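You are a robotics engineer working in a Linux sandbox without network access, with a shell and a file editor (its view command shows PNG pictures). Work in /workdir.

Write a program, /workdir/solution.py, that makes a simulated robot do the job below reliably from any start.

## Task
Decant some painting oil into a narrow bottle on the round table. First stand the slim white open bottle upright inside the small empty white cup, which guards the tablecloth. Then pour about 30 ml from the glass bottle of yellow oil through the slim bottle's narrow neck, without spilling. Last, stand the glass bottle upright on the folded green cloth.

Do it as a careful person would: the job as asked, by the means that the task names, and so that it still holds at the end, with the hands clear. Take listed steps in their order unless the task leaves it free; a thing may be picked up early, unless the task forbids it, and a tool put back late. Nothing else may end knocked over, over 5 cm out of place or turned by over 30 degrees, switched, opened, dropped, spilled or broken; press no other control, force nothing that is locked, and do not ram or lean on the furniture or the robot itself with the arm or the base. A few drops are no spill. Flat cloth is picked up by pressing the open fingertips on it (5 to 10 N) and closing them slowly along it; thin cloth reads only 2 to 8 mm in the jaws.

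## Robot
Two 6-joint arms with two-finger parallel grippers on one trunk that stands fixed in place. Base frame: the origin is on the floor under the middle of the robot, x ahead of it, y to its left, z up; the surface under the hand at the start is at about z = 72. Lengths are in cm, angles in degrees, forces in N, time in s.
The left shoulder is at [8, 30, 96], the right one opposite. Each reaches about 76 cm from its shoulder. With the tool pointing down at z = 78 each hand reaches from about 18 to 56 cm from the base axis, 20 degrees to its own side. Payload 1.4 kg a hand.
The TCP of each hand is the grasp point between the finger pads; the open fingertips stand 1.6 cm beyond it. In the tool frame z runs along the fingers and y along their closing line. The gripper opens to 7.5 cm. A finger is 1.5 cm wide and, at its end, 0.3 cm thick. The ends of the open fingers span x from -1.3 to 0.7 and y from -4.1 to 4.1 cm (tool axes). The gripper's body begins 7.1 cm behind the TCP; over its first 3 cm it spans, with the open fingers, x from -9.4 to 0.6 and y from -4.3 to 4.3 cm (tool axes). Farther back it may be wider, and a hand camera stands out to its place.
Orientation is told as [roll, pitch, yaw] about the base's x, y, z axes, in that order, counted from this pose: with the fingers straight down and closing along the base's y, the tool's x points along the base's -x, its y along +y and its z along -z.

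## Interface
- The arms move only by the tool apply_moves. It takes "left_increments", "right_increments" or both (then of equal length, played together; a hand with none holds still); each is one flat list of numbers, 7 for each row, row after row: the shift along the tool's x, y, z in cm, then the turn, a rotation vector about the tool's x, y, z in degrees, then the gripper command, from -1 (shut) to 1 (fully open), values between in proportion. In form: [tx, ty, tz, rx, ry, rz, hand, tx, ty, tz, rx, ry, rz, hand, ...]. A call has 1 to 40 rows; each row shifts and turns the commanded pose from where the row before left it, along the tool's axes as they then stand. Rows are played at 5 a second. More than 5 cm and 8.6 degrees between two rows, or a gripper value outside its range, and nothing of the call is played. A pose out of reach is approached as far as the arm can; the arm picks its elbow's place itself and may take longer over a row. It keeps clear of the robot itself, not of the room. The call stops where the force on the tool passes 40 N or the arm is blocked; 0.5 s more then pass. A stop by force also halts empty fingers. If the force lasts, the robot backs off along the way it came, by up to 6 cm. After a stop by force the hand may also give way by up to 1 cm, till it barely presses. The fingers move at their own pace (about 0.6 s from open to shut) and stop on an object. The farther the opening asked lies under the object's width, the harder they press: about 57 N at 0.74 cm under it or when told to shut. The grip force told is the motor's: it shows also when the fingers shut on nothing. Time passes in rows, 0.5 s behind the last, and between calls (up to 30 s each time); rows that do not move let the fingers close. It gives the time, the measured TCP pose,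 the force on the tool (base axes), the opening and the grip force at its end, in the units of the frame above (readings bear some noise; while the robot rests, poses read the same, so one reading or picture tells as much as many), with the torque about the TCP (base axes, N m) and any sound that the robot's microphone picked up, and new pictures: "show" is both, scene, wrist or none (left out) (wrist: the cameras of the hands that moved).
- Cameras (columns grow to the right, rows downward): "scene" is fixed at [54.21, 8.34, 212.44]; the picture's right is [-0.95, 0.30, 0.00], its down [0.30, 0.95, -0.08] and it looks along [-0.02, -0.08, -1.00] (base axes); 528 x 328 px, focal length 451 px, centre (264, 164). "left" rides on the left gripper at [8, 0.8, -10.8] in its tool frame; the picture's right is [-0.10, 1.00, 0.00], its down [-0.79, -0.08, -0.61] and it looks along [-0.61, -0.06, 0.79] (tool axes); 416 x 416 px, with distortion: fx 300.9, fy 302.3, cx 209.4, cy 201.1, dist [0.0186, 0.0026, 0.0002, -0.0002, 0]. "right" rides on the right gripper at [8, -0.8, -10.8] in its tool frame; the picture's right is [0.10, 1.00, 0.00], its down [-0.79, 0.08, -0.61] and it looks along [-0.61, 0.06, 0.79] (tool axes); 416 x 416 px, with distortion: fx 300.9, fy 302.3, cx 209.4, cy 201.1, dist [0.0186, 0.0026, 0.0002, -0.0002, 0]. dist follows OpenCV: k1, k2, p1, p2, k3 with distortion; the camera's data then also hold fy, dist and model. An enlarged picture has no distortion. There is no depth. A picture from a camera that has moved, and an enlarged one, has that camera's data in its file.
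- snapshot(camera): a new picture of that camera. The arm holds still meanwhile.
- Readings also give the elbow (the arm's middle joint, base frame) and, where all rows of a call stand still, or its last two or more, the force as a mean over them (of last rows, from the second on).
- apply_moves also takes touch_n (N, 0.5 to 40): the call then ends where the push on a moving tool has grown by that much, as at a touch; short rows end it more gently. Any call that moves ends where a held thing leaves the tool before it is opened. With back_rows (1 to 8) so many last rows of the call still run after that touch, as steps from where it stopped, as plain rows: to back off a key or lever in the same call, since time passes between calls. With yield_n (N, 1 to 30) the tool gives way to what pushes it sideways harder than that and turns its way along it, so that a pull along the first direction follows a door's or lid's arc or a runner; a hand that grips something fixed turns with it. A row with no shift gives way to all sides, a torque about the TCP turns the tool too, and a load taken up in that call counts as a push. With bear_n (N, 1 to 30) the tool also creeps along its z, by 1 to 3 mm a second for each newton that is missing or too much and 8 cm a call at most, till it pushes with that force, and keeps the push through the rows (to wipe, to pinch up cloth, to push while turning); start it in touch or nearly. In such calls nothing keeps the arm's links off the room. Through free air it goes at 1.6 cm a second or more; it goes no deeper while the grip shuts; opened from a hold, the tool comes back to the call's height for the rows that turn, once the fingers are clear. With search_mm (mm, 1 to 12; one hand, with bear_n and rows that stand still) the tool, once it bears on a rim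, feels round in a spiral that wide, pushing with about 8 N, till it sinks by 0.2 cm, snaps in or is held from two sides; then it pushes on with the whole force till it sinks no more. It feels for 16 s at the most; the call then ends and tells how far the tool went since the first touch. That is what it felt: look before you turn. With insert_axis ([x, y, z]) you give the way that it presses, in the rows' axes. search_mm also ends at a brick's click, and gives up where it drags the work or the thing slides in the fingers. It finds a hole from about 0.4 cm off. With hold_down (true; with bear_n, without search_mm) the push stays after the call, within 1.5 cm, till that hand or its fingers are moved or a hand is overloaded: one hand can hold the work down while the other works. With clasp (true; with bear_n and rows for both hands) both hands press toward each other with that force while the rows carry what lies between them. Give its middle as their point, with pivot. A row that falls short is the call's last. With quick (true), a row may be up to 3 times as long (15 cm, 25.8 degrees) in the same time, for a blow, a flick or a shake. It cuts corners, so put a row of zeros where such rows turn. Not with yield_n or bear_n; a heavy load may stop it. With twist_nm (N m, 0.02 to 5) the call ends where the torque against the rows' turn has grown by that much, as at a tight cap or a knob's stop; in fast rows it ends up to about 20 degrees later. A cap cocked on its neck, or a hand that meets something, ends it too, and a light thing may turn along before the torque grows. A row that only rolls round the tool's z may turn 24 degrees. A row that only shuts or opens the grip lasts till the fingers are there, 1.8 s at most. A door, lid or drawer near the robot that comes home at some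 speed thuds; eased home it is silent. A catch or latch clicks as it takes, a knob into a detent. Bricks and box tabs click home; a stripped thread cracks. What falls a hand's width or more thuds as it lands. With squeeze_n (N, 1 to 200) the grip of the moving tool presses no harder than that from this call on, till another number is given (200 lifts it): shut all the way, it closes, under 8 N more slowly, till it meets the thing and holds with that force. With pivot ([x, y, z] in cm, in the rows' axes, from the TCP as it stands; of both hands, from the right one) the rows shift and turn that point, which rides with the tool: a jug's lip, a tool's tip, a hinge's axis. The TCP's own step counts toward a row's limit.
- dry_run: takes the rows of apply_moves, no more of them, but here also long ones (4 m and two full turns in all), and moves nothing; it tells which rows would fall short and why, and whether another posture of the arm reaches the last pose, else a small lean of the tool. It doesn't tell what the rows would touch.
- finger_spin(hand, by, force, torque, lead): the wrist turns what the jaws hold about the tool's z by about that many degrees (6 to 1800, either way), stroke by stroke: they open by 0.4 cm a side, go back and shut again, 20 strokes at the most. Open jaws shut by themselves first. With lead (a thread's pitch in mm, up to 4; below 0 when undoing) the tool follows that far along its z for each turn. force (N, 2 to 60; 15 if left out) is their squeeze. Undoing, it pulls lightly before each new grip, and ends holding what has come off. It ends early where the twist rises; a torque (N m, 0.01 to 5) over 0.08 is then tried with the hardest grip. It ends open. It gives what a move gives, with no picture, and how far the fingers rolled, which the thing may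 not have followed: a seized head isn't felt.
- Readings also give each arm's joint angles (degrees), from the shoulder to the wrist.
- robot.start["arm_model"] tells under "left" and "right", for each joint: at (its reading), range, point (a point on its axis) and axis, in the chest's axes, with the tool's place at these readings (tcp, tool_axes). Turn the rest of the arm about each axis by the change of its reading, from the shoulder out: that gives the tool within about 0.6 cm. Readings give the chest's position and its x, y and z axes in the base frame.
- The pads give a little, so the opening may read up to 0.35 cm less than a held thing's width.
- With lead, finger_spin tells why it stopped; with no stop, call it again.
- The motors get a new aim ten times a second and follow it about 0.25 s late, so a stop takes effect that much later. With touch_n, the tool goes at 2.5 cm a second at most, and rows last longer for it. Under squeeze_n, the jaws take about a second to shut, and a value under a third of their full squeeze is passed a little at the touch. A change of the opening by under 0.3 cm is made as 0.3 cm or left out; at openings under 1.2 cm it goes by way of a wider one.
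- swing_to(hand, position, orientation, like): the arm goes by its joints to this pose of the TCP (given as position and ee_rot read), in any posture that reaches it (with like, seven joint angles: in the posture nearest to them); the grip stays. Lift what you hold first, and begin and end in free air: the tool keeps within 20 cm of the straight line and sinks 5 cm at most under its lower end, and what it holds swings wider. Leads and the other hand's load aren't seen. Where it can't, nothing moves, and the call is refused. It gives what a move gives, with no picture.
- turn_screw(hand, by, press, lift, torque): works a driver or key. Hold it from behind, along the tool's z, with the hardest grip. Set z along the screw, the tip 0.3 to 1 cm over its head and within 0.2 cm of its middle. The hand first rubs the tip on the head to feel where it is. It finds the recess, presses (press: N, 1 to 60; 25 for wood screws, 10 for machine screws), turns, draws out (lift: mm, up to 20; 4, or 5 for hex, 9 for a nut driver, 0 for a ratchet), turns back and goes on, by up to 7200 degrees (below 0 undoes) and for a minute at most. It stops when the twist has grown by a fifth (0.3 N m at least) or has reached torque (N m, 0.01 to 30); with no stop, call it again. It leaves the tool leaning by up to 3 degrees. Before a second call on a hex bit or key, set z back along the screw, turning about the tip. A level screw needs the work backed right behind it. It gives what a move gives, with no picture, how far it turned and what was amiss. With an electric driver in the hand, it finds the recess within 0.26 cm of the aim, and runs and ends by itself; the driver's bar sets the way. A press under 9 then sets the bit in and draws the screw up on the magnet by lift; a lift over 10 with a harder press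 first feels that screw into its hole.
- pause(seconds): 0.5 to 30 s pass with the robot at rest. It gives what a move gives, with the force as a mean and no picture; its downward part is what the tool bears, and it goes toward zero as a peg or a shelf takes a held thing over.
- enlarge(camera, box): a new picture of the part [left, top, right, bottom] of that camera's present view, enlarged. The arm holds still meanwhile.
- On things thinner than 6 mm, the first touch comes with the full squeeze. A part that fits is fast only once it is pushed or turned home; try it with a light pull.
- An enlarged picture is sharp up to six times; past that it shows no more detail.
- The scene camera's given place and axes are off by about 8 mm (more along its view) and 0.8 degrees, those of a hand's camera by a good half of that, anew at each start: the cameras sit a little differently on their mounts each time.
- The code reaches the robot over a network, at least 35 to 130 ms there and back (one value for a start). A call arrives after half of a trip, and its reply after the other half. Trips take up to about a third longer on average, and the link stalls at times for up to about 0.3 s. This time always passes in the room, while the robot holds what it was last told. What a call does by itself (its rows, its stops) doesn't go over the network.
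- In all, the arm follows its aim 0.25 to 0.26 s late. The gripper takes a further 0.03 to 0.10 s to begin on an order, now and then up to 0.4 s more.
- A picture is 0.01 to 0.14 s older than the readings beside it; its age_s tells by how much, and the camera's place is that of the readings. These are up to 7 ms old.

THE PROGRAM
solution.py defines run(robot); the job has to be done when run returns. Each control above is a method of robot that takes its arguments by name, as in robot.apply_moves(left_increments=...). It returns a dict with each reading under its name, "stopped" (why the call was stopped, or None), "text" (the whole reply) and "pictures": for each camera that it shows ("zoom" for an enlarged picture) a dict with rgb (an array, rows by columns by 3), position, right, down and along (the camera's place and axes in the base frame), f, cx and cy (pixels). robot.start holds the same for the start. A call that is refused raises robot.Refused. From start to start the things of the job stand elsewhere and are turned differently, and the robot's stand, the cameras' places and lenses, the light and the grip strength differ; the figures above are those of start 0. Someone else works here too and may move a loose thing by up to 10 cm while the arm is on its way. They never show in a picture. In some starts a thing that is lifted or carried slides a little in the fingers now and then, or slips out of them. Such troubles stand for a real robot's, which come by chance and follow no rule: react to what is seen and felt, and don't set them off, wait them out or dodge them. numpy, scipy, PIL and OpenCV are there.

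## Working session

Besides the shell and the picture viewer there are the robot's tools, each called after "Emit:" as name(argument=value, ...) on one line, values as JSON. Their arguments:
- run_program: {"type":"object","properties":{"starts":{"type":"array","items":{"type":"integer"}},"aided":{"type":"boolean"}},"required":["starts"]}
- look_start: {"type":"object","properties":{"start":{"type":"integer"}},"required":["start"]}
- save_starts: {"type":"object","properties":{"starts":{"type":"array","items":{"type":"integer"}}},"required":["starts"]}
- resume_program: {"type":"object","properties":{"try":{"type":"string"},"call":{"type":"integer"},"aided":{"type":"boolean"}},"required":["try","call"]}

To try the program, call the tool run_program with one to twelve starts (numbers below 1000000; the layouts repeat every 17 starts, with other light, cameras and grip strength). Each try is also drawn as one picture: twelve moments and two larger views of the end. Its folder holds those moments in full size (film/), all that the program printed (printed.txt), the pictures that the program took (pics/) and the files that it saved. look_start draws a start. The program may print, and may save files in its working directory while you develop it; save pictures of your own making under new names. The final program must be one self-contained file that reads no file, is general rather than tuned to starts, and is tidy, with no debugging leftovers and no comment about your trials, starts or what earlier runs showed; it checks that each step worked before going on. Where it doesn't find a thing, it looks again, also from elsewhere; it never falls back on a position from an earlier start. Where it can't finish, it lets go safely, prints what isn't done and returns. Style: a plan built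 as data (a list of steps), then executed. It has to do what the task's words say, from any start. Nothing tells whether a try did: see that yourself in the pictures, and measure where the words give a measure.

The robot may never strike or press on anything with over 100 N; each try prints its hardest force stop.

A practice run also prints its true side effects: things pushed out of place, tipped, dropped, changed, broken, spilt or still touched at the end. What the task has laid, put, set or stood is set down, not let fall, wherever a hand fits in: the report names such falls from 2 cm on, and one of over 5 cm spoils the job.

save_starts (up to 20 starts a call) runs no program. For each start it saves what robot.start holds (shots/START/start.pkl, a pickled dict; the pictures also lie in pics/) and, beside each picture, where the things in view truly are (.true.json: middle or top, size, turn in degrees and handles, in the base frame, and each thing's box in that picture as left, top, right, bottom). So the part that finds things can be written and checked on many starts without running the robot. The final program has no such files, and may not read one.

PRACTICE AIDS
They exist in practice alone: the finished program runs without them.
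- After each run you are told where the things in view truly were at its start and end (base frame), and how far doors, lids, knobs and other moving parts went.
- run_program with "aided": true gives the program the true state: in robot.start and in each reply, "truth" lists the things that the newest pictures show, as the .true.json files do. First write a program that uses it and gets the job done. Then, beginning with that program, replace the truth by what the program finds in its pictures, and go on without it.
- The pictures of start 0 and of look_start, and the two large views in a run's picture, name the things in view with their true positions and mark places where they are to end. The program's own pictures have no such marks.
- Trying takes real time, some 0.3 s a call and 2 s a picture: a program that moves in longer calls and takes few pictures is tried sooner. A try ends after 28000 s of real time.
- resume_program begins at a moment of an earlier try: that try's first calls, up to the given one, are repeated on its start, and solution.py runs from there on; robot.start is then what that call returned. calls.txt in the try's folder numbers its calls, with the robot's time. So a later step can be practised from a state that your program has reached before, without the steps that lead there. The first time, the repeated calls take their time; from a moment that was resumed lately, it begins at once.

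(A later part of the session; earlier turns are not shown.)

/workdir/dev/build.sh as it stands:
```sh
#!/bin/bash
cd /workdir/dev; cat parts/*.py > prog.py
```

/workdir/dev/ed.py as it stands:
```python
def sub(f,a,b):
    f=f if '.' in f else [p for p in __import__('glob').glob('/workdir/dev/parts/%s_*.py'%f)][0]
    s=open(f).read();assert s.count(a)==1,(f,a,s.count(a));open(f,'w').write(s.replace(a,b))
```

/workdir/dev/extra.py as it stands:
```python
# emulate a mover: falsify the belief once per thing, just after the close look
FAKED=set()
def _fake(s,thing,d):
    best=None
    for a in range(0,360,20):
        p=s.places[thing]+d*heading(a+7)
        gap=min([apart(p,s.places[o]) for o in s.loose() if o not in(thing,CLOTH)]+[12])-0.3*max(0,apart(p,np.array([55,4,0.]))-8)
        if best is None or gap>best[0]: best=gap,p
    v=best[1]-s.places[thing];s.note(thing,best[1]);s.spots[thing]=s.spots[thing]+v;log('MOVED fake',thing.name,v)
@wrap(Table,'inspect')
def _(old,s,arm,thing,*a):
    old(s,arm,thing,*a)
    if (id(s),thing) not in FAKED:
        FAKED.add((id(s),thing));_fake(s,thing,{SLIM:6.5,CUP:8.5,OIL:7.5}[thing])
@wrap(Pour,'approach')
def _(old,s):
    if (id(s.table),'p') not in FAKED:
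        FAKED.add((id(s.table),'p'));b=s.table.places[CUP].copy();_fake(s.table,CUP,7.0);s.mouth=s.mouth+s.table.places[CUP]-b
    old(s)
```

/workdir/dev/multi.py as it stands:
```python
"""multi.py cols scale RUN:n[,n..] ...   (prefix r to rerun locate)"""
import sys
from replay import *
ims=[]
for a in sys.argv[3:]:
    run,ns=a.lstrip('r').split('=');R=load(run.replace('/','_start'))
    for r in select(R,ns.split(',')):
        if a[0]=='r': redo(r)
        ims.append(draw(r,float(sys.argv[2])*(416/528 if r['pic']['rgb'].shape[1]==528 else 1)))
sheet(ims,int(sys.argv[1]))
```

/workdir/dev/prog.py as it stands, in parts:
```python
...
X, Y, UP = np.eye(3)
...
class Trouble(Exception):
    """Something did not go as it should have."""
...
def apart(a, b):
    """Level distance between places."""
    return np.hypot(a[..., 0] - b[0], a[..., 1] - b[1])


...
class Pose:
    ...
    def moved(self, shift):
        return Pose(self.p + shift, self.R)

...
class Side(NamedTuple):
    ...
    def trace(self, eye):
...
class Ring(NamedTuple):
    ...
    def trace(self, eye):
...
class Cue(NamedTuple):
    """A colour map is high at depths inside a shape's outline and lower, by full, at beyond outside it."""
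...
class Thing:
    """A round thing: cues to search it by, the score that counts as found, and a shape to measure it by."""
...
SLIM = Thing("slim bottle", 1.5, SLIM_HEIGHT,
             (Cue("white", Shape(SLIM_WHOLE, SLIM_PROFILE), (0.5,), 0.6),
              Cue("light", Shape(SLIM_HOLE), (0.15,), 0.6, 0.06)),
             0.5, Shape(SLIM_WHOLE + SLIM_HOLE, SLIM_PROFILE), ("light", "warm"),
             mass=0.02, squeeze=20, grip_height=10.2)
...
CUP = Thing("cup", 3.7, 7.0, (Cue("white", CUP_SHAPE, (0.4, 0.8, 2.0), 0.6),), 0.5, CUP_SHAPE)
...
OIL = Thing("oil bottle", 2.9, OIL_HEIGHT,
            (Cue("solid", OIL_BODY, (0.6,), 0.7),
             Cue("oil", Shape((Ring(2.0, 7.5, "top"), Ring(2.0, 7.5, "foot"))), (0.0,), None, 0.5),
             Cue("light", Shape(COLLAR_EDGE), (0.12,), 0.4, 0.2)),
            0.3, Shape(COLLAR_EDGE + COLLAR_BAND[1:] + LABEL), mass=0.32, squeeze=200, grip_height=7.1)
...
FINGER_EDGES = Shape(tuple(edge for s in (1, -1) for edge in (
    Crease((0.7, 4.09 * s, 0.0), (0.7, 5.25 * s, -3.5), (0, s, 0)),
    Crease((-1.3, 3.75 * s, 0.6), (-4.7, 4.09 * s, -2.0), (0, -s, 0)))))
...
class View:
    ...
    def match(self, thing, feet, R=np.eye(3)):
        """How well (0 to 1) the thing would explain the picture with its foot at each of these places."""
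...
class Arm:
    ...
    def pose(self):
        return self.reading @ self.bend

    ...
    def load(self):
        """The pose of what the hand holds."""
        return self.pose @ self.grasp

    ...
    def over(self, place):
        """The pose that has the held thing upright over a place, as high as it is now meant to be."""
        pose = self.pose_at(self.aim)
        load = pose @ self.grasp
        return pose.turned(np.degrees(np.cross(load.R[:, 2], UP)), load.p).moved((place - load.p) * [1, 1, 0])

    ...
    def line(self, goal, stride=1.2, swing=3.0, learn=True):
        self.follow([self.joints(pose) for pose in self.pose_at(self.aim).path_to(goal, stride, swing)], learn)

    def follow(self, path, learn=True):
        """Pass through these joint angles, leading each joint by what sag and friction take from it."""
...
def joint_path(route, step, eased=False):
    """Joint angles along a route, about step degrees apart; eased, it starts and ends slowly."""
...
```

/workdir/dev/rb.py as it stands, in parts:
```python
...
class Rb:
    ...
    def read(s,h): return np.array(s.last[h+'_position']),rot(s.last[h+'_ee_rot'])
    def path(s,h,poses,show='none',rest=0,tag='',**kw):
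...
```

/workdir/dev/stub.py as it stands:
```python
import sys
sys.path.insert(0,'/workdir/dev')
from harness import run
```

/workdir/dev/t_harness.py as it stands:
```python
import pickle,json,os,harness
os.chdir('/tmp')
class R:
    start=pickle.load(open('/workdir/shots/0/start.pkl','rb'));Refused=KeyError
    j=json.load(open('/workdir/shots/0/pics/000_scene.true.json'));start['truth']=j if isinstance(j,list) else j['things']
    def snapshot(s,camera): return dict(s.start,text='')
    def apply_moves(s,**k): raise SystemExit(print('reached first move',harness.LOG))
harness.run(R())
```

```bash
cd /workdir/dev; grep -v ' GAP \|inhand' ../runs/037_start130/trace.txt | cut -c1-200 | sed -n '1,175p' | grep -v '^[0-9]* t[0-9]* [lr] [0-9]* at.*op 7.5'
```

```text
0 t0   see FINGERS sc 0.97 q 0.95 (0.95 0.95) d [ 0.34  0.26 -0.14] lean [ 0. -0. -0.] 
0 t0 mount left [ 0.34 -0.26 -0.13]
0 t0   see FINGERS sc 0.92 q 1.00 (1.00 1.00) d [ 0.32  0.12 -0.03] lean [-0. -0. -0.] 
0 t0 mount right [ 0.32 -0.12 -0.04]
0 t0 ## find the things
1 t0 KEYS snapshot False False None
1 t0 survey 0.71 0.76 0.76 0.86 oil  [46.5 -8. ]e[0.  0.4] cup [58.5  5. ]e[-0.2  0.7] slim [70.5  8. ]e[0.  0.6] gree [ 62.5 -20.5]e[-0.1 -0.2]
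1 t0 ## pick up the slim bottle
2 t14 KEYS apply_moves True True [0.6, -0.1, 0.0]
3 t14 watch 0.72 0.64 0.70 0.86 oil  [46.5 -8. ]e[0.  0.4] cup [58.5  5. ]e[-0.2  0.7] slim [70.5  8. ]e[0.  0.6] gree [ 62.5 -20.5]e[-0.1 -0.2]
4 t14   see SLIM sc 0.62 q 0.98 (0.15 0.98) d [-1.78  1.42 -0.54] lean [ 1.4 -0.4  0. ] true-place [ 1.78 -0.82  0.54]
4 t14 MOVED fake slim bottle [-0.34 -6.49  0.  ]
6 t21   see SLIM sc 0.11 q 0.36 (0.22 0.19 0.12 0.21 0.36) d [-2.91 -3.72 -1.16] lean [ 2.4 -0.1 -0. ] true-place [5.03 9.4  1.7 ]
6 t21 ## setback: the slim bottle is not where it was expected
6 t21 ## free the hands after a setback
9 t34 ## find the things
10 t34 survey 0.76 oil  [44.7 -6.6]e[ 1.8 -1. ] cup [56.7  6.4]e[ 1.6 -0.7] slim [68.7  9.4]e[ 1.8 -0.8] gree [ 60.7 -19.1]e[ 1.7 -1.6]
10 t34 ## pick up the slim bottle
12 t43 watch 0.72 0.52 0.76 0.86 oil  [44.7 -6.6]e[ 1.8 -1. ] cup [56.7  6.4]e[ 1.6 -0.7] slim [68.7  9.4]e[ 1.8 -0.8] gree [ 60.7 -19.1]e[ 1.7 -1.6]
13 t43   see SLIM sc 0.54 q 0.99 (0.99 0.45) d [ 0.24 -0.09 -0.64] lean [-0.1 -0.   0. ] true-place [ 1.54 -0.73  0.64]
15 t50   see SLIM sc 0.57 q 0.90 (0.85 0.90 0.90) d [ 1.15 -0.18 -0.71] lean [-0.   1.6  0. ] true-place [ 0.39 -0.56  1.35]
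17 t53   see SLIM sc 0.49 q 0.96 (0.95 0.96) d [ 0.59 -0.18 -0.02] lean [-0.  1.  0.] true-place [-0.21 -0.38  1.37]
19 t56   see SLIM sc 0.31 q 0.87 (0.87 0.87 0.87) d [ 0.26 -0.36 -0.05] lean [ 0.1  0.4 -0. ] true-place [-0.47 -0.01  1.42]
21 t58   see SLIM sc 0.24 q 0.87 (0.87 0.42 0.39 0.12 0.79) d [ 0.11 -0.12  0.02] lean [0.1 0.  0. ] true-place [-0.58  0.11  1.4 ]
23 t65 GRIP 2.94 [-0.15  0.   10.5 ] bend [ 0.58 -2.95  0.32]
24 t69 l 14 at [70.8  8.6 90.6] err [-0.28  0.06 -1.21] dq [-0.   0.4  1.2 -0.5 -0.1  0.1] sl 13 op 2.94 T [70.   8.7 88.9] 2
24 t69 ## stand the slim bottle in the cup
25 t75 l 23 at [54.3 16.8 85.9] err [-0.16 -0.19  0.07] dq [-0.2 -0.1 -0.   0.3 -0.1 -0.2] sl 18 op 2.94 T [52.3 17.1 84.2] 44
26 t75 watch 0.72 0.72 0.86 oil  [47.1 -7.5]e[-0.6 -0.1] cup [59.1  5.5]e[-0.8  0.2] gree [ 63.1 -20. ]e[-0.7 -0.7]
27 t75   see CUP sc 0.99 q 1.00 (1.00 1.00) d [-0.99  0.76 -0.23] lean [ 0.4 -0.1 -0. ] true-place [ 0.21 -0.56  0.23]
27 t75 MOVED fake cup [-7.13  4.63  0.  ]
28 t75   flanks q 1.00 foot [ 0.41 -0.01 -0.03] d [ 0.05 -0.08 -0.04]
30 t91 l 56 at [51.1 10.7 92.1] err [ 0.02 -0.16 -0.09] dq [-0.3  0.3 -0.3  0.1  0.2 -0. ] sl 49 op 2.94 T [50.3 10.3 90.6] 1
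31 t91   flanks q 0.91 foot [0.28 0.02 0.01] d [-0.1  -0.07 -0.  ]
32 t95 l 10 at [51.3 11.  86.6] err [ 0.18  0.15 -0.05] dq [ 0.3  0.2 -0.3  0.1 -0.2 -0. ] sl 48 op 2.94 T [50.5 10.8 85.2] 1
33 t95   flanks q 0.79 foot [0.26 0.06 0.01] d [-0.08  0.   -0.  ]
33 t95   see RIM sc 0.40 q 0.42 (0.11 0.42 0.23 0.42 0.42) d [1.34 0.31 1.07] lean [-0. -0.  0.] true-place [ 6.   -5.5  -0.85]
33 t95 ## setback: the cup's rim is not where it was expected
33 t95 ## free the hands after a setback
34 t98 l 7 at [51.1 10.8 91.7] err [ 0.04 -0.06  0.13] dq [-0.1 -0.1 -0.2  0.2  0.2  0. ] sl 49 op 2.94 T [50.4 10.6 90.2] 1
36 t108 l 35 at [37.2 21.  94.6] err [ 0.02 -0.03  0.08] dq [-0.  -0.1 -0.  -0.1  0.  -0.1] sl 24 op 2.94 T [36.5 20.4 92.9] 3
36 t108 ## stand the slim bottle in the cup
38 t119 l 39 at [45.9 22.2 85.5] err [-0.1  -0.04 -0.13] dq [-0.1 -0.   0.4 -0.3  0.1  0.1] sl 37 op 2.94 T [43.9 22.4 83.9] 44
39 t119 watch 0.73 0.75 0.86 oil  [46.1 -6.7]e[ 0.4 -0.9] cup [58.   6.4]e[ 0.3 -0.7] gree [ 62.1 -19.2]e[ 0.3 -1.5]
40 t125 l 23 at [53.3 17.9 85.8] err [ 0.05  0.04 -0.01] dq [ 0.1 -0.1  0.1 -0.2 -0.1  0. ] sl 22 op 2.94 T [51.3 18.2 84.2] 44
41 t125 watch 0.73 0.74 0.86 oil  [46.1 -6.7]e[ 0.4 -0.9] cup [58.   6.4]e[ 0.3 -0.7] gree [ 62.1 -19.2]e[ 0.3 -1.5]
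42 t125   see CUP sc 0.99 q 0.99 (0.99 0.99) d [ 0.07 -0.14 -0.34] lean [-0.2 -0.   0. ] true-place [ 0.27 -0.55  0.34]
43 t125   flanks q 1.00 foot [ 0.34  0.05 -0.03] d [ 0.05 -0.01 -0.04]
45 t136 l 34 at [58.2  6.1 92.1] err [-0.   -0.04  0.06] dq [-0.1 -0.  -0.   0.   0.3 -0.2] sl 37 op 2.94 T [57.4  6.  90.6] 1
46 t136   flanks q 0.83 foot [0.27 0.05 0.01] d [-0.07 -0.04 -0.  ]
47 t140 l 10 at [58.2  6.1 86.5] err [ 0.03 -0.07 -0.08] dq [-0.1  0.2 -0.2 -0.   0.   0.1] sl 39 op 2.94 T [57.5  6.  85. ] 1
48 t140   flanks q 0.80 foot [0.28 0.03 0.01] d [-0.07 -0.07 -0.  ]
48 t140   see RIM sc 0.46 q 0.41 (0.22 0.41 0.41) d [-0.01  0.49 -0.39] lean [ 0.  0. -0.] true-place [ 0.28 -1.04  0.73]
48 t140 ## setback: the cup's rim is not where it was expected
48 t140 ## free the hands after a setback
49 t143 l 7 at [58.2  6.2 91.5] err [ 0.04  0.04 -0.12] dq [ 0.   0.2 -0.3  0.5  0.   0.1] sl 37 op 2.94 T [57.4  6.  89.9] 1
51 t157 l 51 at [37.3 20.9 94.7] err [ 0.12 -0.08  0.19] dq [ 0.1 -0.2  0.2 -0.8 -0.3  0.2] sl 24 op 2.94 T [36.6 20.4 93. ] 3
51 t157 ## stand the slim bottle in the cup
53 t171 l 60 at [53.3 17.7 85.6] err [-0.06 -0.    0.14] dq [-0.1 -0.3  0.2  0.   0.2 -0.3] sl 22 op 2.94 T [51.3 17.9 84. ] 44
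54 t171 watch 0.73 0.73 0.86 oil  [46.2 -6.9]e[ 0.3 -0.7] cup [58.   6.2]e[ 0.3 -0.5] gree [ 62.2 -19.4]e[ 0.2 -1.3]
55 t171   see CUP sc 0.99 q 1.00 (1.00 1.00) d [-0.09  0.2  -0.39] lean [-0.3 -0.4 -0. ] true-place [ 0.36 -0.75  0.39]
56 t171   flanks q 1.00 foot [ 0.46 -0.   -0.04] d [ 0.07 -0.04 -0.06]
58 t183 l 34 at [58.1  6.4 92. ] err [ 0.02 -0.02 -0.05] dq [-0.1  0.2 -0.4  0.6  0.2 -0. ] sl 38 op 2.94 T [57.4  6.2 90.4] 1
59 t183   flanks q 0.83 foot [0.29 0.01 0.01] d [-0.02 -0.07 -0.  ]
60 t186 l 10 at [58.   6.4 86.4] err [-0.1   0.06 -0.12] dq [-0.  -0.   0.2  0.1  0.2 -0.1] sl 40 op 2.94 T [57.2  6.3 84.9] 1
61 t186   flanks q 0.84 foot [0.22 0.05 0.01] d [-0.02 -0.07 -0.  ]
61 t186   see RIM sc 0.50 q 0.80 (0.51 0.80 0.80 0.80 0.80) d [ 0.24  0.1  -0.53] lean [-0.1 -0.  -0. ] true-place [ 0.12 -0.85  0.92]
62 t188 l 5 at [58.   6.4 83.4] err [-0.05  0.03  0.09] dq [ 0.1 -0.2  0.1  0.1 -0.2 -0. ] sl 40 op 2.94 T [57.3  6.2 81.9] 1
63 t190 l 2 at [58.2  6.2 83. ] err [ 0.13 -0.13  0.12] dq [-0.1  0.1 -0.4  0.2  0.  -0. ] sl 40 op 2.94 T [57.5  6.1 81.5] 1
64 t191 l 2 at [57.9  6.4 82.2] err [-0.13  0.07 -0.34] dq [-0.   0.2  0.   0.3  0.1 -0. ] sl 40 op 2.94 T [57.2  6.3 80.7] 1
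65 t193 l 2 at [58.1  6.4 81.9] err [ 0.01 -0.02 -0.18] dq [-0.   0.3 -0.1 -0.2  0.1 -0.1] sl 40 op 2.94 T [57.4  6.3 80.4] 1
66 t194 l 2 at [58.1  6.5 81.4] err [ 0.02  0.1  -0.26] dq [ 0.1  0.3 -0.1  0.  -0.1  0.2] sl 40 op 2.94 T [57.3  6.3 80. ] 1
67 t196 l 3 at [58.1  6.4 81.4] err [-0.    0.05  0.06] dq [ 0.1 -0.1  0.3 -0.4 -0.2  0. ] sl 40 op 2.94 T [57.3  6.3 79.9] 1
68 t197 l 2 at [58.5  6.3 81.4] err [ 0.4 -0.1  0.5] dq [ 0.1 -0.  -0.4 -0.6 -0.1  0.1] sl 40 op 2.94 T [57.7  6.1 79.9] 2
69 t199 l 2 at [58.5  6.2 81.4] err [ 0.44 -0.17  0.87] dq [ 0.1 -0.4  0.  -1.5 -0.2  0.1] sl 40 op 2.94 T [57.8  6.  79.9] 2
70 t200 l 3 at [58.2  6.4 81.4] err [0.11 0.01 0.02] dq [ 0.1  0.2 -0.  -0.5 -0.2 -0.1] sl 40 op 2.94 T [57.4  6.2 79.9] 1
72 t205 ## see that it stands upright
74 t210   see CUP sc 0.82 q 0.89 (0.89 0.89 0.89) d [-0.26  0.02  0.27] lean [ 0.1 -0.7 -0. ] true-place [ 0.39 -0.87  0.66]
74 t210   see NECK sc 0.71 q 0.87 (0.75 0.75 0.75 0.87) d [-0.59  0.25 -0.13] lean [-0.3 -1.5 -0. ] 
74 t210 ## pick up the oil bottle
77 t220 watch 0.73 0.65 0.86 oil  [46.  -6.6]e[ 0.5 -1. ] cup [57.4  7.1]e[ 0.9 -1.4] gree [ 62.  -19.1]e[ 0.4 -1.6]
78 t220   see OIL sc 0.73 q 0.85 (0.85 0.85) d [-0.23 -0.87 -0.13] lean [ 1.5 -1.  -0. ] true-place [ 0.69 -0.17  0.13]
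78 t220 MOVED fake oil bottle [0.39 7.49 0.  ]
80 t231   see OIL sc 0.00 q 0.05 (0.01 0.04 0.04 0.03 0.05) d [ 0.01 -2.8  -0.1 ] lean [0.2 0.1 0. ] true-place [ 0.29 -4.86  0.22]
80 t231 ## setback: the oil bottle is not where it was expected
80 t231 ## free the hands after a setback
82 t239 ## find the things
83 t239 survey 0.73 oil  [45.8 -7.4]e[ 0.7 -0.2] cup [57.2  6.2]e[ 1.1 -0.5] gree [ 61.8 -19.9]e[ 0.6 -0.8]
83 t239 ## see that it stands upright
85 t246   see CUP sc 0.81 q 0.91 (0.91 0.91 0.91) d [ 1.05  0.11 -0.24] lean [1.  0.9 0. ] true-place [ 0.07 -0.61  0.24]
85 t246   see NECK sc 0.71 q 0.79 (0.79 0.79 0.79 0.88) d [-0.59  0.18  0.11] lean [-0.3 -0.8 -0. ] 
85 t246 ## pick up the oil bottle
88 t256 watch 0.74 0.66 0.86 oil  [46.9 -7.3]e[-0.4 -0.3] cup [58.2  6.3]e[ 0.1 -0.6] gree [ 62.9 -19.8]e[-0.5 -0.9]
89 t256   see OIL sc 0.63 q 0.87 (0.61 0.87) d [-1.03 -0.17 -0.1 ] lean [ 0.1 -0.   0. ] true-place [ 0.67 -0.12  0.1 ]
91 t266   see OIL sc 0.71 q 0.85 (0.85 0.85) d [ 0.54 -0.28  0.65] lean [ 3.7 -0.2 -0. ] true-place [ 0.13  0.17 -0.55]
93 t268   see OIL sc 0.60 q 0.81 (0.81 0.81) d [ 0.07 -0.02  0.08] lean [ 0.1  0.  -0. ] true-place [ 0.06  0.19 -0.63]
95 t270   see OIL sc 0.47 q 0.96 (0.96 0.96) d [0.04 0.11 0.01] lean [-0.  0. -0.] true-place [ 0.02  0.08 -0.63]
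97 t274 GRIP 5.74 [0.   0.05 7.11] bend [ 1.05 -1.98 -0.18]
98 t277 r 9 at [46.2 -7.6 86.8] err [-0.32  0.09  0.12] dq [ 0.2 -0.2 -0.   1.   0.  -0.4] sl 15 op 5.74 T [46.  -7.4 86.2] 1
99 t277   see COLLAR sc 0.69 q 0.97 (0.97 0.97) d [ 0.07 -0.05 -0.01] lean [-0.  0.  0.] 
99 t277 ## pour 30 ml into the slim bottle
100 t277 watch 0.63 0.86 cup [57.9  6. ]e[ 0.4 -0.3] gree [ 62.5 -20.2]e[-0.1 -0.5]
102 t283   see CUP sc 0.81 q 0.88 (0.88 0.88 0.88) d [ 0.51  0.05 -0.21] lean [0.2 2.6 0. ] true-place [-0.06 -0.3   0.21]
104 t286   see CUP sc 0.81 q 0.86 (0.86 0.86 0.86 0.86 0.50) d [-0.   -0.15  0.15] lean [ 0.3  0.5 -0. ] true-place [-0.06 -0.16  0.06]
104 t286 MOVED fake cup [-4.21  5.59  0.  ]
104 t286 STANCE 165 10 52 watch [-5.77 20.2  -0.67]
106 t295 r 28 at [60.8 10.2 91.7] err [0.61 0.32 2.46] dq [-0.  -1.  -0.5 -2.5  0.1  0.4] sl 10 op 5.74 T [60.9 10.3 91.3] 54
107 t295   see COLLAR sc 0.77 q 0.91 (0.91 0.91) d [ 0.07 -0.    0.07] lean [-0.  0. -0.] 
107 t295   see MOUTH sc 0.05 q 0.19 (0.00 0.16 0.13 0.15 0.19) d [ 0.3  -2.31  0.5 ] lean [-0. -0.  0.] 
108 t299 r 3 at [60.5 10.7 91.8] err [1.03 0.67 3.91] dq [ 0.1 -1.3 -1.1 -4.4 -0.   0.2] sl 9 op 5.74 T [60.7 10.7 91.6] 57
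109 t299   see COLLAR sc 0.84 q 0.88 (0.85 0.88) d [ 0.12 -0.03  0.06] lean [ 0. -0.  0.] 
109 t299   see MOUTH sc 0.22 q 0.23 (0.00 0.23 0.23) d [2.49 0.83 3.48] lean [0.3 0.1 0. ] 
109 t299 ## setback: the slim bottle's mouth is not where it was expected
109 t299 ## free the hands after a setback
112 t317 MOVED empty varnish bottle [57.7  6.5 79.9] -> [57.9  3.9 79.6] tilt 29
113 t324 r 62 at [ 36.1 -20.9  89.8] err [-0.86  0.08 -1.32] dq [-0.2  2.1  0.8  0.9 -0.2 -0.7] sl 18 op 5.74 T [ 36.  -20.9  89.2] 3
113 t324 ## see that it stands upright
115 t329   see CUP sc 0.83 q 0.88 (0.09 0.88 0.77) d [ 3.84 -5.2  -0.02] lean [ 2.5 -1.2 -0. ] true-place [ 0.31 -0.44  0.08]
115 t329   see NECK sc 0.10 q 0.15 (0.04 0.15 0.12 0.06 0.12) d [-1.14 -1.52 -0.05] lean [ 1.8 -1.4 -0. ] 
115 t329 ## looking again: the slim bottle's neck is not where it was expected
117 t335   see CUP sc 0.80 q 0.91 (0.91 0.91 0.91) d [-0.53  0.1   0.02] lean [ 1.5 -2.9 -0. ] true-place [ 0.84 -0.55  0.06]
117 t335   see NECK sc 0.01 q 0.06 (0.06 0.03 0.06 0.04 0.06) d [-0.94 -1.39 -0.01] lean [ 2.  -1.3  0.1] 
117 t335 ## looking again: the slim bottle's neck is not where it was expected
119 t342   see CUP sc 0.86 q 0.90 (0.90 0.90 0.90) d [0.89 0.04 0.1 ] lean [ 3.2 -0.6  0. ] true-place [-0.05 -0.58 -0.04]
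119 t342   see NECK sc 0.10 q 0.10 (0.05 0.07 0.07 0.10 0.10) d [-0.17 -0.42  0.01] lean [ 0.7 -0.3 -0. ] 
119 t342 ## looking again: the slim bottle's neck is not where it was expected
119 t342 ## setback: the slim bottle does not stand in the cup
119 t342 ## free the hands after a setback
121 t350 ## find the things
126 t364 survey 0.38 0.38 0.46 cup [58.3  6.4]e[-0.  -0.6] slim [57.8  6.6]e[ 0.1 -2.7] gree [ 63.  -20.3]e[-0.6 -0.4]
126 t364 ## setback: the slim bottle is not to be seen
126 t364 ## free the hands after a setback
126 t364 ## find the things
131 t381 survey 0.38 0.38 0.47 cup [58.3  6.4]e[-0.  -0.6] slim [57.8  6.6]e[ 0.1 -2.7] gree [ 63.  -20.3]e[-0.6 -0.4]
131 t381 ## setback: the slim bottle is not to be seen
131 t381 ## free the hands after a setback
131 t381 ## find the things
```

View /workdir/runs/037_start130/film.png

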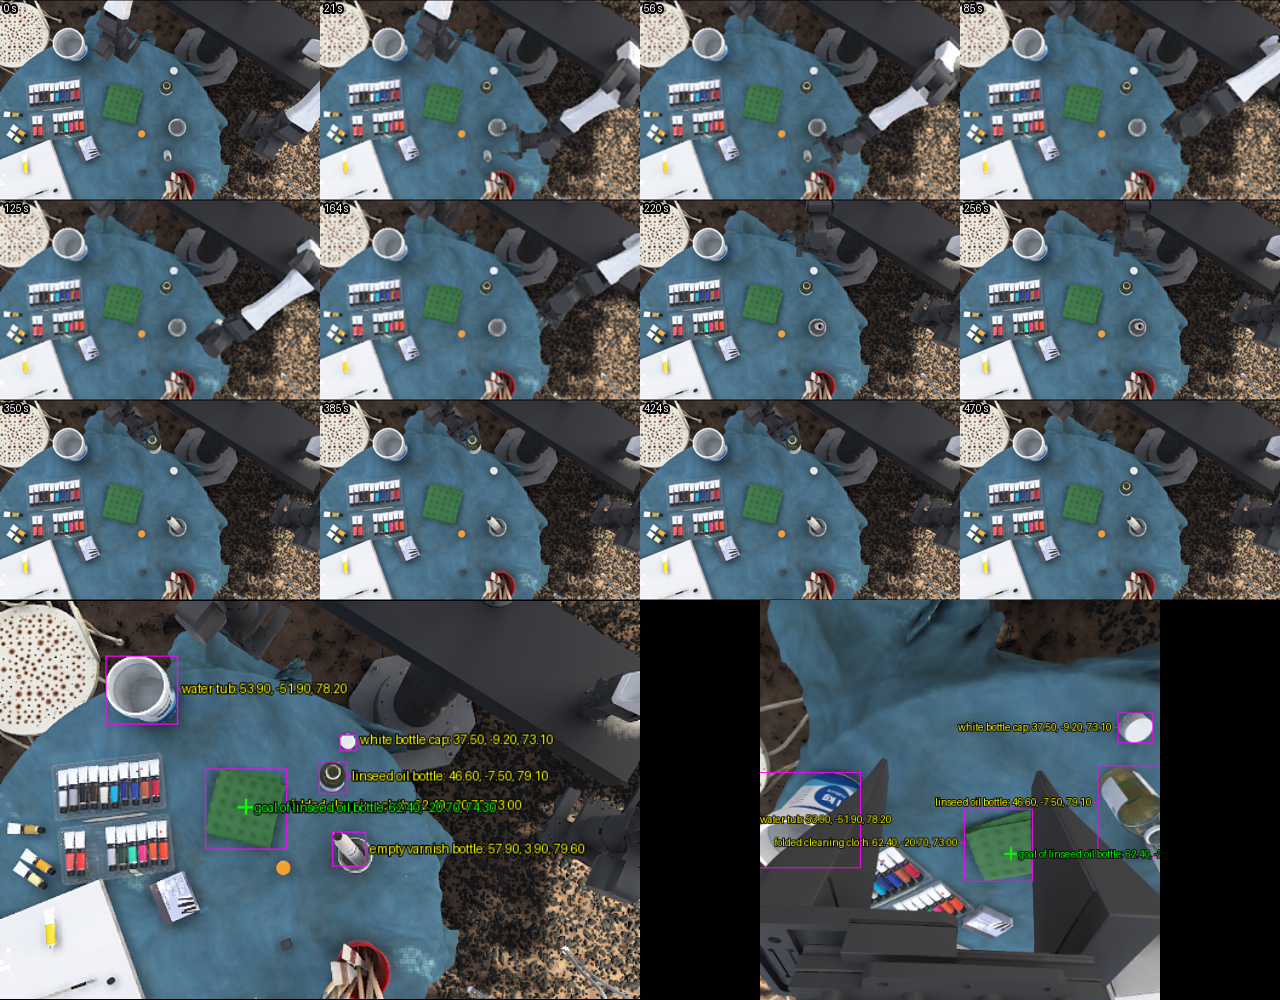

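```bash
cd /workdir/dev; python multi.py 4 1.0 037/130=33,46,48,61; grep -v ' GAP \|inhand' ../runs/037_start121/trace.txt | cut -c1-190 | awk '/fake cup/{n++} n>=2' | head -42; python - <<'E'
import glob,re,numpy as np
E=[]
for f in glob.glob('/workdir/runs/03[2-7]*/trace.txt'):
    for l in open(f):
        m=re.match(r'(\d+) t\d+ ([lr]) (\d+) at \[.*?\] err \[(.*?)\]',l)
        if m and int(m[3])>=5: E.append((np.linalg.norm([float(x) for x in m[4].split()]),f.split('/')[-2],l[:110]))
E.sort(reverse=True);print(len(E))
for e in E[:12]: print('%.2f'%e[0],*e[1:])
E
```

```text
84 t204 MOVED fake cup [6.95 0.85 0.  ]
84 t204 STANCE 175 5 52 watch [-21.19  22.69  -0.73]
85 t204 r 85 at [45.5 -7.2 86.2] err [-18.71  -9.69 -16.33] dq [ -8.3 -45.6 117.7 -22.4  18.2   0.3] sl -23 op 5.70 T [44.9 -7.1 85.8] 1
85 t204 ## setback: the right hand's way is out of reach
85 t204 ## free the hands after a setback
86 t211 l 9 at [47.1 18.6 95.9] err [ 0.04  0.02 -0.03] dq [-0.2 -0.1  0.1 -0.3  0.6 -0.4] sl 39 op 7.47
87 t215 l 16 at [31.  32.8 99. ] err [-0.05 -0.22  0.04] dq [-0.2 -0.1 -0.   0.2 -0.5  0.2] sl 9 op 7.47
88 t216 r 3 at [45.6 -7.4 88.5] err [-0.01 -0.14  0.03] dq [-0.1 -0.2 -0.2  0.7 -0.4  0.1] sl 13 op 5.70 T [45.  -7.2 88.1] 1
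89 t224 r 28 at [ 37.  -20.9  91.4] err [0.07 0.05 0.  ] dq [ 0.2 -0.3  0.2 -0.7 -0.3  0.2] sl 17 op 5.70 T [ 36.4 -20.9  91.1] 0
89 t224 ## see that it stands upright
90 t228 l 15 at [49.8  9.9 89.1] err [0.06 0.12 0.18] dq [ 0.2 -0.3  0.1 -0.1 -0.1  0.1] sl 29 op 7.47
91 t228   see CUP sc 0.38 q 0.47 (0.06 0.10 0.27 0.47 0.20) d [-6.02 -1.87 -0.62] lean [ 0.7  1.2 -0. ] true-place [-0.91  0.87  0.07]
91 t228 ## looking again: the cup is not where it was expected
92 t233 l 15 at [48.8 10.2 94.1] err [ 0.03 -0.   -0.16] dq [ 0.1  0.1  0.2 -0.3 -0.3  0.1] sl 14 op 7.47
93 t233   see CUP sc 0.49 q 0.33 (0.21 0.17 0.33 0.32 0.11) d [-2.77 -0.8   1.1 ] lean [-3.8 -1.  -0. ] true-place [-4.17 -0.2  -1.65]
93 t233 ## looking again: the cup is not where it was expected
94 t240 l 27 at [45.1 11.8 87.5] err [-0.05  0.04 -0.14] dq [-0.1  0.2  0.   0.1  0.3 -0.2] sl 45 op 7.47
95 t240   see CUP sc 0.47 q 0.89 (0.06 0.89 0.57) d [-6.97 -1.08 -0.07] lean [ 0.4  0.4 -0. ] true-place [ 0.03  0.07 -0.47]
95 t240   see NECK sc 0.38 q 0.74 (0.74 0.74 0.74 0.74 0.74) d [-0.11  0.23  0.03] lean [-0.2 -0.2 -0. ] 
95 t240 ## pour 30 ml into the slim bottle
96 t246 l 22 at [30.9 33.  99.2] err [-0.08 -0.    0.16] dq [ 0.2 -0.5  0.2 -0.  -0.3  0.1] sl 9 op 7.47
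97 t246 watch 0.63 0.85 cup [55.9  3.4]e[0.  0.1] gree [ 60.5 -17.1]e[-0.  -0.2]
98 t253 l 22 at [48.3 16.6 86. ] err [-0.05  0.   -0.2 ] dq [-0.   0.2  0.1 -0.1  0.   0. ] sl 44 op 7.47
99 t253   see CUP sc 0.82 q 0.89 (0.89 0.89 0.89) d [0.01 0.14 0.21] lean [0.3 0.2 0. ] true-place [ 0.02 -0.07 -0.68]
100 t255 l 3 at [48.2 16.8 86.1] err [-0.12  0.12 -0.27] dq [ 0.2  0.1  0.4 -0.4 -0.1 -0. ] sl 44 op 7.47
101 t255   see CUP sc 0.82 q 0.88 (0.88 0.88 0.88) d [-0.04 -0.22  0.15] lean [ 0.5  0.1 -0. ] true-place [ 0.06  0.15 -0.83]
101 t255 STANCE 175 5 52 watch [-14.25  23.88  -0.8 ]
104 t271 r 55 at [61.9  2.9 87.5] err [-0.4  -0.12 -1.2 ] dq [ 0.   0.6  0.   1.8  0.  -0. ] sl 13 op 5.70 T [61.4  3.1 87.9] 49
105 t271   see COLLAR sc 0.69 q 0.99 (0.99 0.99) d [ 0.08 -0.    0.03] lean [0. 0. 0.] 
105 t271   see MOUTH sc 0.72 q 0.95 (0.14 0.95) d [ 1.06 -0.54 -0.94] lean [-1.2 -1.1 -0. ] 
105 t271 AIM gap [ 0.93 -0.4   3.89] tilt 49.9 mouth [56.8   3.02 87.24] true [ 0.97 -0.14  4.29] tilt 49
106 t271 KEYS enlarge False False None
106 t271   see BAND sc 0.96 q 1.00 (1.00 1.00) d [ 0.07  0.04 -0.08] lean [-0.4  0.2 -0.4] 
106 t271 GAUGE tilt 49.9 level -2.18 head -2.73 V 192.7 off [-1.01  0.6   0.94] 
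107 t274 r 4 at [63.4  2.4 87.4] err [-0.21 -0.05 -0.43] dq [ 0.   0.   0.4  0.5 -0.  -0. ] sl 15 op 5.70 T [63.   2.4 87.7] 55
108 t274   see COLLAR sc 0.65 q 0.98 (0.98 0.98) d [ 0.06 -0.07 -0.  ] lean [0. 0. 0.] 
108 t274   see MOUTH sc 1.00 q 0.88 (0.88 0.88 0.88) d [-0.1   0.13 -0.15] lean [-0.8 -0.7 -0. ] 
108 t274 AIM gap [-0.39  0.17  3.2 ] tilt 56.2 mouth [56.7   3.15 87.09] true [-0.32  0.47  3.42] tilt 55
109 t274   see BAND sc 0.88 q 0.95 (0.95 0.95) d [-0.06 -0.13  0.03] lean [-0.2  0.2 -0.4] 
109 t274 GAUGE tilt 56.2 level -1.82 head -2.10 V 192.1 off [-1.07  0.47  0.97] 
110 t277 r 4 at [63.7  2.6 87.2] err [-0.01 -0.03 -0.24] dq [-0.   0.2  0.  -0.  -0.   0. ] sl 17 op 5.70 T [63.3  2.7 87.7] 61
111 t277   see COLLAR sc 0.79 q 0.97 (0.97 0.97) d [ 0.07 -0.01  0.04] lean [-0.  0. -0.] 
559
26.66 037_start121 85 t204 r 85 at [45.5 -7.2 86.2] err [-18.71  -9.69 -16.33] dq [ -8.3 -45.6 117.7 -22.4  18.2   0.3] sl -23 op
17.61 034_start112 59 t134 r 7 at [68.8 13.6 85.7] err [  3.22   1.94 -17.2 ] dq [  0.1  -4.9  52.3 -49.1  -1.5  -3.8] sl -23 op 
2.55 037_start130 106 t295 r 28 at [60.8 10.2 91.7] err [0.61 0.32 2.46] dq [-0.  -1.  -0.5 -2.5  0.1  0.4] sl 10 op 5.74 T [60.
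1.88 035_start135 71 t183 l 15 at [61.9 11.9 86.2] err [1.28 0.2  1.36] dq [ 0.3 -0.2 -0.7 -2.4  1.   0.6] sl 32 op 2.89 T [62.8
1.66 035_start135 70 t179 l 9 at [64.9 14.2 86.3] err [ 0.73 -0.28  1.46] dq [-0.1 -0.8 -0.4 -1.3 -0.1  0.2] sl 27 op 2.89 T [65
1.58 037_start130 113 t324 r 62 at [ 36.1 -20.9  89.8] err [-0.86  0.08 -1.32] dq [-0.2  2.1  0.8  0.9 -0.2 -0.7] sl 18 op 5.74 
1.50 036_start135 64 t148 l 9 at [58.6 34.4 92.7] err [ 1.35  0.43 -0.49] dq [ 0.   0.6  0.1 -3.8  0.1  0.3] sl 1 op 7.51

1.39 034_start112 54 t129 r 49 at [67.  14.2 88.6] err [-0.36 -0.02 -1.34] dq [ 0.1  0.4  0.4  1.1  0.3 -0.1] sl 4 op 5.67 T [65
1.36 035_start135 106 t263 r 54 at [67.5  9.5 89.9] err [-0.15 -0.05 -1.35] dq [ 0.1  0.9 -0.5  1.5 -0.3  0. ] sl 12 op 5.64 T [
1.27 037_start121 104 t271 r 55 at [61.9  2.9 87.5] err [-0.4  -0.12 -1.2 ] dq [ 0.   0.6  0.   1.8  0.  -0. ] sl 13 op 5.70 T [
1.24 037_start130 24 t69 l 14 at [70.8  8.6 90.6] err [-0.28  0.06 -1.21] dq [-0.   0.4  1.2 -0.5 -0.1  0.1] sl 13 op 2.94 T [70
1.13 035_start112 118 t194 r 8 at [67.7 13.2 88.2] err [ 0.02 -0.23 -1.11] dq [-0.2  0.9 -0.2  0.2  0.1 -0.1] sl 4 op 5.67 T [66
```

View /workdir/dev/m.png

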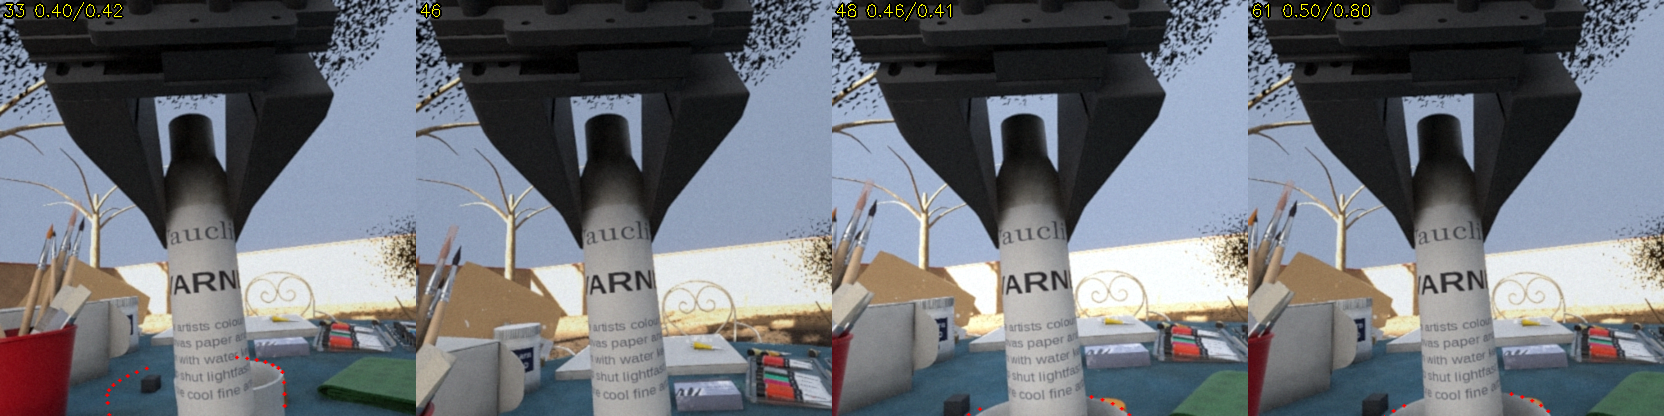

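```bash
cd /workdir/dev; mv extra.py extra_mover.txt; cat > /tmp/e.py <<'E'
from ed import sub
sub('g','arm.line(arm.over(self.places[CUP]).moved(-5.5 * UP), 0.6)','arm.line(arm.over(self.places[CUP]).moved(-6.5 * UP), 0.6)')
sub('g','flanks.seen.p - arm.load.p) > 0.7','flanks.seen.p - arm.load.p) > 0.65')
sub('g','''        self.nested = False
        self.unsure.add(SLIM)
        raise Trouble("the slim bottle does not stand in the cup")
''','''        if CUP not in self.unsure:
            self.nested = False
            self.unsure.add(SLIM)
        raise Trouble("the slim bottle is not seen to stand in the cup")
''')
sub('e','''        arm.follow(joint_path(route, 2.0 if arm.held else 3.5, eased=True))
''','''        path = joint_path(route, 2.0 if arm.held else 3.5, eased=True)
        arm.follow(path)
        if np.linalg.norm(arm.pose.p - goal.p) > 2.2:
            arm.follow(path[::-1], learn=False)
            raise Trouble(f"the {arm.side} hand is held up on its way")
''')
E
PYTHONPATH=. python /tmp/e.py; ./build.sh; awk 'length>120{print FILENAME": "FNR": "length}' parts/*.py; python -m pyflakes prog.py 2>&1 | head; for m in light red matte grey dark solid white plain oil warm green; do echo -n "$m $(grep -c "\"$m\"" prog.py); "; done; python - <<'E'
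import ast,re,collections
src=open('/workdir/dev/prog.py').read();t=ast.parse(src)
names=set()
for n in ast.walk(t):
    if isinstance(n,(ast.FunctionDef,ast.ClassDef)): names.add(n.name)
    if isinstance(n,ast.Name) and isinstance(n.ctx,ast.Store): names.add(n.id)
    if isinstance(n,ast.Attribute) and isinstance(n.ctx,ast.Store): names.add(n.attr)
    if isinstance(n,ast.alias): names.add(n.asname or n.name)
    if isinstance(n,ast.arg): names.add(n.arg)
print([n for n in names if len(re.findall(r'\b%s\b'%re.escape(n),src))<2])
E
```

```text
parts/b_things.py: 172: 123
parts/d_arm.py: 108: 124
parts/g_job.py: 86: 126
python3.13: No module named pyflakes
light 9; red 2; matte 3; grey 2; dark 2; solid 4; white 5; plain 2; oil 2; warm 4; green 3; ['__matmul__']
```

```bash
cd /workdir/dev; cat > /tmp/e.py <<'E'
from ed import sub
sub('b','''FINGERS = Thing("hand's fingers", 0.0, 0.0, (Cue("dark", FINGER_EDGES, (0.12,), 0.12, 0.1),), 0.5, FINGER_EDGES, ("dark",))''',
'''FINGERS = Thing("hand's fingers", 0.0, 0.0,
                (Cue("dark", FINGER_EDGES, (0.12,), 0.12, 0.1),), 0.5, FINGER_EDGES, ("dark",))''')
sub('d','''        fold = math.degrees(math.acos(np.clip((far ** 2 + high ** 2 - upper ** 2 - fore ** 2) / (2 * upper * fore), -1, 1)))
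''','''        stretch = (far ** 2 + high ** 2 - upper ** 2 - fore ** 2) / (2 * upper * fore)
        fold = math.degrees(math.acos(np.clip(stretch, -1, 1)))
''')
sub('g','''                yield penalty + crosswise / 100 + max(0, swing - 90) / 30, [pose.moved(height * UP), pose.moved(3 * UP)], pose
''','''                stages = [pose.moved(height * UP), pose.moved(3 * UP)]
                yield penalty + crosswise / 100 + max(0, swing - 90) / 30, stages, pose
''')
sub('g','''        if length > 0.8 and apart(cup + length * way, self.places[OIL]) > CUP.radius + OIL.radius + 3:
''','''        crowded = OIL in self.places and apart(cup + length * way, self.places[OIL]) < CUP.radius + OIL.radius + 3
        if length > 0.8 and not crowded:
''')
E
PYTHONPATH=. python /tmp/e.py; ./build.sh; awk 'length>120' prog.py; python t_harness.py | cut -c1-100; cp stub.py ../solution.py; ls extra.py
```

```text
reached first move ['0 t0   see FINGERS sc 0.97 q 0.99 (0.19 0.99) d [ 0.42  0.52 -0.37] lean [ 0. -
ls: cannot access 'extra.py': No such file or directory
```

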